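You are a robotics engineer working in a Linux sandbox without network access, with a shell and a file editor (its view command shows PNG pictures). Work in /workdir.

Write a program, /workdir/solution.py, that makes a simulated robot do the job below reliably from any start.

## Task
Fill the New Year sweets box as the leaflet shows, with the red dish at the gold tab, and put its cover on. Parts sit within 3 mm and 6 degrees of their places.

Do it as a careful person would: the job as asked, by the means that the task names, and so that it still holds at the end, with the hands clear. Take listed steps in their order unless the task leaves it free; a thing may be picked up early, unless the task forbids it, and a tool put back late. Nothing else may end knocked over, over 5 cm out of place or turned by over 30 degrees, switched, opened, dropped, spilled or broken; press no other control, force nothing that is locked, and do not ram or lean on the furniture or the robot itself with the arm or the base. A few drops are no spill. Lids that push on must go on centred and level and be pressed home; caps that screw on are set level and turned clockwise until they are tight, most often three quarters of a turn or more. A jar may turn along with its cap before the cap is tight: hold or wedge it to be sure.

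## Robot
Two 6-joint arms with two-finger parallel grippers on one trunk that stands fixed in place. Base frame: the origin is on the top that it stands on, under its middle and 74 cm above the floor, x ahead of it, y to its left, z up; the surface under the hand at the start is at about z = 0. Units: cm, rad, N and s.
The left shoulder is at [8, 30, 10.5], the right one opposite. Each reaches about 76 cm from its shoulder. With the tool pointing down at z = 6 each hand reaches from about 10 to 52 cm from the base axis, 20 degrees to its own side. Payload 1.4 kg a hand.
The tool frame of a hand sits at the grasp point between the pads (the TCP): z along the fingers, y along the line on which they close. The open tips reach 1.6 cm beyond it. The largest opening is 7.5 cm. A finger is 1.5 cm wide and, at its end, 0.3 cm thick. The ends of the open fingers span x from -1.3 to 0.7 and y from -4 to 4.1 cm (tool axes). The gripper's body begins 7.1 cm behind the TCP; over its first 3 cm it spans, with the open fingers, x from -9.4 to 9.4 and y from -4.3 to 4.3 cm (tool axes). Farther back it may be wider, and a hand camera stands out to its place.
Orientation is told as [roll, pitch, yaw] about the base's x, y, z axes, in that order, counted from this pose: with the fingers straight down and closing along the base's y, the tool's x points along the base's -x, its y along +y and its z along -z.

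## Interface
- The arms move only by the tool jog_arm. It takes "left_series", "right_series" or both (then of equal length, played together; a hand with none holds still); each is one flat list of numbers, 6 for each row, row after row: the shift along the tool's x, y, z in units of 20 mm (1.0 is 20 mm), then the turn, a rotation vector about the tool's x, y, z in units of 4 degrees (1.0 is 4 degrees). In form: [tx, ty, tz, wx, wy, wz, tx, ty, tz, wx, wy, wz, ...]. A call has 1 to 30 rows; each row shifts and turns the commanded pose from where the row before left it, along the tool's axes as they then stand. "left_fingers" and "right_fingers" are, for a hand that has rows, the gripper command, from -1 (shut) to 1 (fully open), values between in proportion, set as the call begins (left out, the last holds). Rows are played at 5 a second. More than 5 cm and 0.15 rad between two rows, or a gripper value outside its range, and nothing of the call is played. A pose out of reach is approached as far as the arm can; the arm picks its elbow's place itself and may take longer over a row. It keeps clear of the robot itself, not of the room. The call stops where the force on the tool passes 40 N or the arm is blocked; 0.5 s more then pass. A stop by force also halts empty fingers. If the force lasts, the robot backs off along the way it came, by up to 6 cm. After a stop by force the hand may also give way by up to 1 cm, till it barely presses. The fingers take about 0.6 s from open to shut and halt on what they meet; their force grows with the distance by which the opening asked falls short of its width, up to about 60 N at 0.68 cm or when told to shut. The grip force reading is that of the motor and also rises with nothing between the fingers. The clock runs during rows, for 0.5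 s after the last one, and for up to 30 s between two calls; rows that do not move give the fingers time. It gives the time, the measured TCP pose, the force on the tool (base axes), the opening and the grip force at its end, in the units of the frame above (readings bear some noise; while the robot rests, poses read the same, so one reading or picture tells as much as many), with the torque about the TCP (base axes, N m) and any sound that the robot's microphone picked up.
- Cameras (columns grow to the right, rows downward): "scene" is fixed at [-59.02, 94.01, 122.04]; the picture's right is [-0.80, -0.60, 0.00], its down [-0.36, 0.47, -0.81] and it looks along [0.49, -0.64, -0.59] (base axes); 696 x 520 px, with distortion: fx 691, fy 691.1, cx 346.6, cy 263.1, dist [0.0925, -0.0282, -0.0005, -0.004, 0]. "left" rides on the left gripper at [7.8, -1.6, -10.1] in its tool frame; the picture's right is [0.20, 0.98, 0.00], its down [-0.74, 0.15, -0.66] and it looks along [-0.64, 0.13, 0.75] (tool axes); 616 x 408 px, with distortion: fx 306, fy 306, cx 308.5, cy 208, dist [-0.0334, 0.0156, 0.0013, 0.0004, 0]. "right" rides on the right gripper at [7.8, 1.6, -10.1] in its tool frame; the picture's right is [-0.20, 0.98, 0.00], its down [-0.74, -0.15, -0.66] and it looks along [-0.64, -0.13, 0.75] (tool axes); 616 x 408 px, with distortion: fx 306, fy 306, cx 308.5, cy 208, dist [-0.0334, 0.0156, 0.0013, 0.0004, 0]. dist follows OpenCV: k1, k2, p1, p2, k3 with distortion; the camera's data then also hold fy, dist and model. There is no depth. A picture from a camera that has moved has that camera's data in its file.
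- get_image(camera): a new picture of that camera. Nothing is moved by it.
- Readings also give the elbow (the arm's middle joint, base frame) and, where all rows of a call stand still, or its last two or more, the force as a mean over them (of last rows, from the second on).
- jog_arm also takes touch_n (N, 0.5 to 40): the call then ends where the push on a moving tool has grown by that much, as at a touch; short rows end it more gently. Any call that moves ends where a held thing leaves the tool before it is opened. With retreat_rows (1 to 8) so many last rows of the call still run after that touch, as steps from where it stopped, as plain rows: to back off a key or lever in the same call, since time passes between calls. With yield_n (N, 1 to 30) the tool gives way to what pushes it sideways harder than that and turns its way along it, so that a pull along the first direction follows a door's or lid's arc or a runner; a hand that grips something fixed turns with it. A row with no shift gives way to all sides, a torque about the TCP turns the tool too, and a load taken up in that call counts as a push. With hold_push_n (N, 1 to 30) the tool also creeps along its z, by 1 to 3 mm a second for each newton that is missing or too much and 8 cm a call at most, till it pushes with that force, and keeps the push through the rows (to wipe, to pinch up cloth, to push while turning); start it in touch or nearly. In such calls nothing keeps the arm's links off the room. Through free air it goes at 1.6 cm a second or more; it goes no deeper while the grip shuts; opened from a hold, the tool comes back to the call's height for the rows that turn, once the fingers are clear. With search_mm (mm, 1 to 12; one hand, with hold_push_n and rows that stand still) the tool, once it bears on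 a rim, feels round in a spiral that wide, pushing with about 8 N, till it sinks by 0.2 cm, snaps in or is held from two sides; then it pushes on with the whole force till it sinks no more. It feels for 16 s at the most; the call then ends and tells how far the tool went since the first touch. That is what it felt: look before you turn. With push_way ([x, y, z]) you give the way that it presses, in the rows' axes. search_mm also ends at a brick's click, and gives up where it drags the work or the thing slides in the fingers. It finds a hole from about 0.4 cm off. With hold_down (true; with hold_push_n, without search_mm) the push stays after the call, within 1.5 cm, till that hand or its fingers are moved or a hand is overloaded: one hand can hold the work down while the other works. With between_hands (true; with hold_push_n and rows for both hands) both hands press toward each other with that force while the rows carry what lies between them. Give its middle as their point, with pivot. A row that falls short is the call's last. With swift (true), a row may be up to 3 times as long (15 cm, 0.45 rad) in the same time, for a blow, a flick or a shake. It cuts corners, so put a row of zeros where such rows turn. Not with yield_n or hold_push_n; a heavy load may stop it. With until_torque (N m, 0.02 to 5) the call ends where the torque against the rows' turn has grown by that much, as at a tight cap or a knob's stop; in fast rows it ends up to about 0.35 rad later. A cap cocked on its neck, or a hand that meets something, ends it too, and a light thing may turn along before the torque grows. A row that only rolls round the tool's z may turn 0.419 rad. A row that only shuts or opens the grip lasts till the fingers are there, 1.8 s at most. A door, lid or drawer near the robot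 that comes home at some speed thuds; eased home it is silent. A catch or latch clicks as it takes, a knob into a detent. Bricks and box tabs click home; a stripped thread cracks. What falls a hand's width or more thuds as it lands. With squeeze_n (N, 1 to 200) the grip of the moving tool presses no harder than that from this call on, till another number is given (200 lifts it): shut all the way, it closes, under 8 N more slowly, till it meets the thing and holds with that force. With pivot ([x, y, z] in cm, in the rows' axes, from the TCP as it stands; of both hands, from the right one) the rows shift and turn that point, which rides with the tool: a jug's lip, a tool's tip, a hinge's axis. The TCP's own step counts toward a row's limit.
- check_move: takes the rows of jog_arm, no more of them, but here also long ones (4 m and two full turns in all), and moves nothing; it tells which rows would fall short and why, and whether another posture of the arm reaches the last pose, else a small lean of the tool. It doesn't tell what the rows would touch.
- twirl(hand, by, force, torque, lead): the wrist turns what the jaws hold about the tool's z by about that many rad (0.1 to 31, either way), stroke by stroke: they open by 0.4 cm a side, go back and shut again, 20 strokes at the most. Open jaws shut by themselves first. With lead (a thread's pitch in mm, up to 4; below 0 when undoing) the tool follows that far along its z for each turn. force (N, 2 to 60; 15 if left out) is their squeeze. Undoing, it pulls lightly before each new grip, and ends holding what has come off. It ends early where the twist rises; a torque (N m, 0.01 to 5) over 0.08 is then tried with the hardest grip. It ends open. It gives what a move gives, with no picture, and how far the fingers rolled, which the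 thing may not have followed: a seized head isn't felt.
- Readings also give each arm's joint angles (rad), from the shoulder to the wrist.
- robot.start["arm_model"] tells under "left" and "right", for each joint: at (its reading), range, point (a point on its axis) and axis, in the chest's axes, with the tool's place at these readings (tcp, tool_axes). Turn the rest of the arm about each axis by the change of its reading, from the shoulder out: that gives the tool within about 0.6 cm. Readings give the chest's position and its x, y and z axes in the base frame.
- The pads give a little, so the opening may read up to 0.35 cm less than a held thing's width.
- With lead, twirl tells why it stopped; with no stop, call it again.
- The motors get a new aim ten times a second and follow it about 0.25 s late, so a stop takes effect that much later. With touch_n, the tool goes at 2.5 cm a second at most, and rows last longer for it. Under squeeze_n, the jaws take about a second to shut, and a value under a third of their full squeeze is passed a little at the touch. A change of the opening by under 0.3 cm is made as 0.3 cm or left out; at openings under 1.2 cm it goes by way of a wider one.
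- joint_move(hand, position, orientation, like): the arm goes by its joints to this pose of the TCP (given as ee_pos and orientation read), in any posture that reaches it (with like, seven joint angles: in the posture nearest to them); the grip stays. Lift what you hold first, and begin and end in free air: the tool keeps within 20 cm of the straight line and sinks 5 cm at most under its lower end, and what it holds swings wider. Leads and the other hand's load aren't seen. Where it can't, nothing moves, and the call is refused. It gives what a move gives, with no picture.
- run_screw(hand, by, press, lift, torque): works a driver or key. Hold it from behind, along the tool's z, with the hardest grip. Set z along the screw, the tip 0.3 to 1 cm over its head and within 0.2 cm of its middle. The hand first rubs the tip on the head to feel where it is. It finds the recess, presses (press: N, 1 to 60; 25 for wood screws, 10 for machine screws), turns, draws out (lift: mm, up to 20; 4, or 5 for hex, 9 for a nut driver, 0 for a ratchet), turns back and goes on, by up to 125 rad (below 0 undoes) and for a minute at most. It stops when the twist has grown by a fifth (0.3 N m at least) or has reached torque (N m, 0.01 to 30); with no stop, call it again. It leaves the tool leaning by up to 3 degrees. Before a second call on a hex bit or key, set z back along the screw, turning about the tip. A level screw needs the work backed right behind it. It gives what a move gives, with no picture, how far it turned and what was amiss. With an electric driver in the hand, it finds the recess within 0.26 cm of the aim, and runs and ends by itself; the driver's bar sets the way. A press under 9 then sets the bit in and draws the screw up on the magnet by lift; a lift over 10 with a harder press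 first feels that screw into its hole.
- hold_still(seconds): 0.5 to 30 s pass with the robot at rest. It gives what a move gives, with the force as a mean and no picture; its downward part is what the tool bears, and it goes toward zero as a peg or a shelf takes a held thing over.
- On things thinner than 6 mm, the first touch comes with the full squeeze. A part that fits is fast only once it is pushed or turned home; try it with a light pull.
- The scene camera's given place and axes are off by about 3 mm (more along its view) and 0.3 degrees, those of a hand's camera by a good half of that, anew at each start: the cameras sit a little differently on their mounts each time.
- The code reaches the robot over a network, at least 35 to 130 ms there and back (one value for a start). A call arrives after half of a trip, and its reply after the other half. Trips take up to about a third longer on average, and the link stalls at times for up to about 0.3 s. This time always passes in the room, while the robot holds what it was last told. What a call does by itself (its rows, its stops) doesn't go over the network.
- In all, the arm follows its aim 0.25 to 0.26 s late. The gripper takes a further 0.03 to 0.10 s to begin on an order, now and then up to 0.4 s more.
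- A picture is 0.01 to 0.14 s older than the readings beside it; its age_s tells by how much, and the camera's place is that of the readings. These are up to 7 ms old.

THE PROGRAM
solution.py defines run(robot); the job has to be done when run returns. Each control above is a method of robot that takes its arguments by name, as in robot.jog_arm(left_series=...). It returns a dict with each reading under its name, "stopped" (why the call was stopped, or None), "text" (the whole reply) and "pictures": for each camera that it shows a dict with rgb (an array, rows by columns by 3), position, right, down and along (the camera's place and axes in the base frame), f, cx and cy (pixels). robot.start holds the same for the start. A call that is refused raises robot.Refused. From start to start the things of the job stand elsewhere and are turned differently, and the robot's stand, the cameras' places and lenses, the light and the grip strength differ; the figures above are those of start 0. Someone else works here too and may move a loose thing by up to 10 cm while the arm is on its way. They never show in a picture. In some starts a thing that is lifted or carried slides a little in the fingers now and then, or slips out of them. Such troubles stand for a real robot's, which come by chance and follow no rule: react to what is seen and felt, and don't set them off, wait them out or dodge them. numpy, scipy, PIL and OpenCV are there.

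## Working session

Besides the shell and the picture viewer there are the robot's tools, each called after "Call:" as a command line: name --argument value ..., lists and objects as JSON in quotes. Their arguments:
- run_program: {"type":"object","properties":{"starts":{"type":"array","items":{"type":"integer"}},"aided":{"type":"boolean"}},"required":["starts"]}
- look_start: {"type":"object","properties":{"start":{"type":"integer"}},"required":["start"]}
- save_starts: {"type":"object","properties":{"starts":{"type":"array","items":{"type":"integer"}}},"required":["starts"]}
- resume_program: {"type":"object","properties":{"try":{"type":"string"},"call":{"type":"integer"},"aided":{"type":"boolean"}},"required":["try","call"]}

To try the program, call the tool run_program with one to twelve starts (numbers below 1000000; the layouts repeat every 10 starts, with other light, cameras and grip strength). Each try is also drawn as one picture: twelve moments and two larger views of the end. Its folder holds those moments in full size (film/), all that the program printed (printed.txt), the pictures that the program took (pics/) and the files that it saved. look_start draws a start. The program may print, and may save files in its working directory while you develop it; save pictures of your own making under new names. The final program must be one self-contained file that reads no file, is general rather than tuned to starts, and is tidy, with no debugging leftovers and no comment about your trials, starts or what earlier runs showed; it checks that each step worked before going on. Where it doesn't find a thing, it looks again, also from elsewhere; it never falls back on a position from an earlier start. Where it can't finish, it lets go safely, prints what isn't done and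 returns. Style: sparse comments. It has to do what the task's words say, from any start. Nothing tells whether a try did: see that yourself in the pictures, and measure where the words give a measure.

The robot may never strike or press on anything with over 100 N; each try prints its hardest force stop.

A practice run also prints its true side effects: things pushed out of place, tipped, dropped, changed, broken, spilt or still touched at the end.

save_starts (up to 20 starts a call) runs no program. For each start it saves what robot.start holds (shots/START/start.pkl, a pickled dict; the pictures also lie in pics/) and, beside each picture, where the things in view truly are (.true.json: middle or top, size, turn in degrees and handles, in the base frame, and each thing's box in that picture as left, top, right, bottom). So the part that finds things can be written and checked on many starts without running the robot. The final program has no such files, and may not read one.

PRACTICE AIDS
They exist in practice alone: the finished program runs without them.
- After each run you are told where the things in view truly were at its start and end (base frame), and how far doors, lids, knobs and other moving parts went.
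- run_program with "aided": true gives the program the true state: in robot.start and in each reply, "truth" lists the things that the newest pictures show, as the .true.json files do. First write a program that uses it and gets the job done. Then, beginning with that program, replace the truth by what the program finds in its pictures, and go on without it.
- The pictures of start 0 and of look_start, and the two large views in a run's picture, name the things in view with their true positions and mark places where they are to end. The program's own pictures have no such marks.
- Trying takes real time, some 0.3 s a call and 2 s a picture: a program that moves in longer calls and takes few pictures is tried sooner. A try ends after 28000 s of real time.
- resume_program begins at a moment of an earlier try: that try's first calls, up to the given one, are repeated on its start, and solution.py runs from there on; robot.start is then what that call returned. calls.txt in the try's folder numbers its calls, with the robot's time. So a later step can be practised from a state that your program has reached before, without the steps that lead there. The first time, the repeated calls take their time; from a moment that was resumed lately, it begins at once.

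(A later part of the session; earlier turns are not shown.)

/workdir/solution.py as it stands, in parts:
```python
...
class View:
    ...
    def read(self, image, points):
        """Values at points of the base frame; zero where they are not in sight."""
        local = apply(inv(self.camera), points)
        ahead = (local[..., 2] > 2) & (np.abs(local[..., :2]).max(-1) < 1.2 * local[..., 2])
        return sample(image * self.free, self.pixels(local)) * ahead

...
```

View /workdir/runs/054_start536706/film.png

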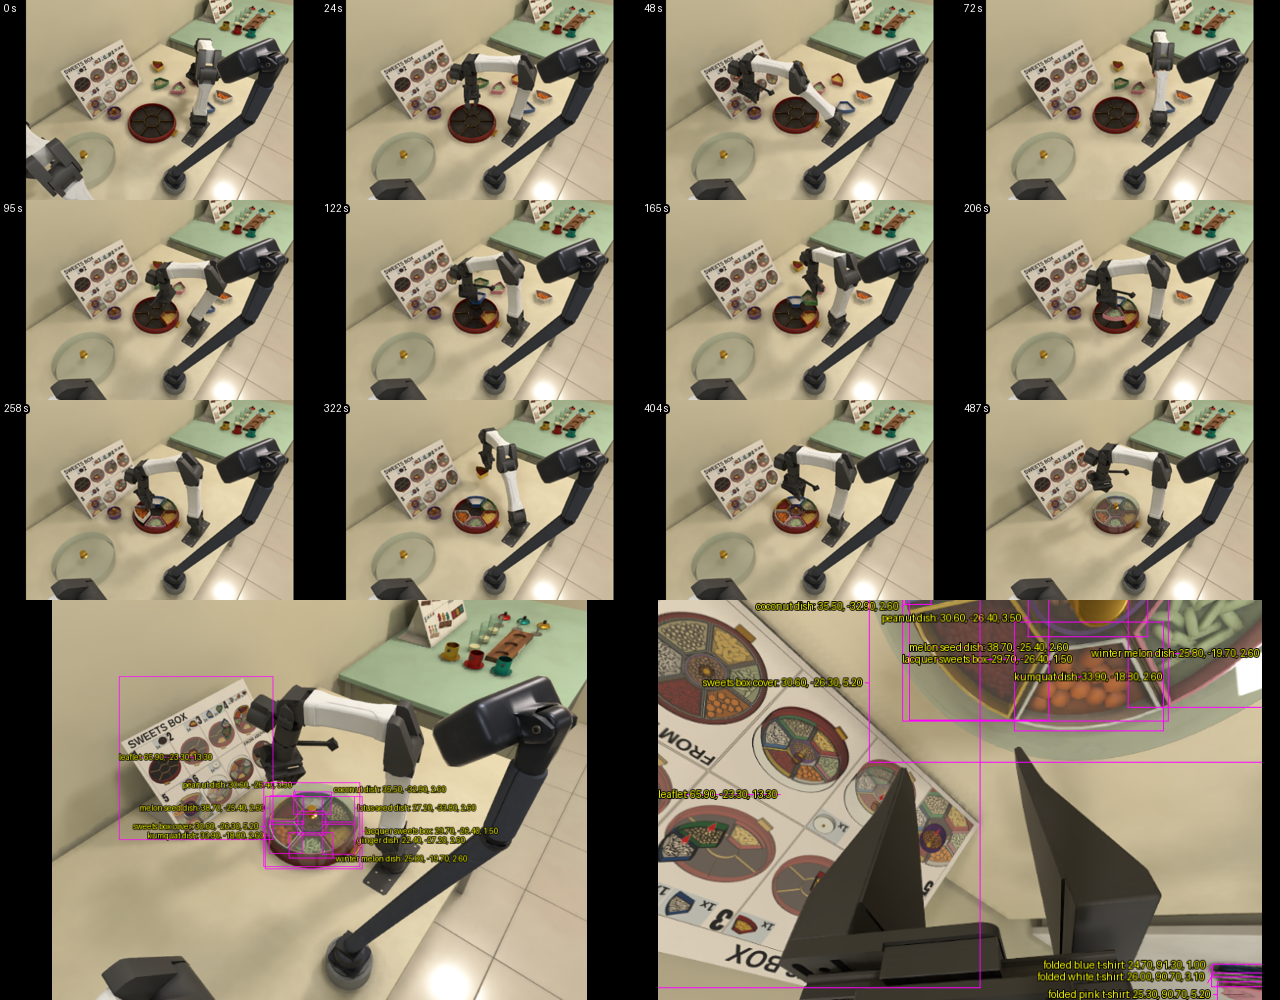

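```bash
cd /workdir && md5sum solution.py old/solution_053.py && python3 -c "import ast;ast.parse(open('solution.py').read());print('parses')" && wc -l solution.py && grep -nE "open\(|truth|pickle|imwrite|\.save\(" solution.py | head
```

```text
b4bb5659e32ee1278f8e133925ec544e  solution.py
b4bb5659e32ee1278f8e133925ec544e  old/solution_053.py
parses
1687 solution.py
```

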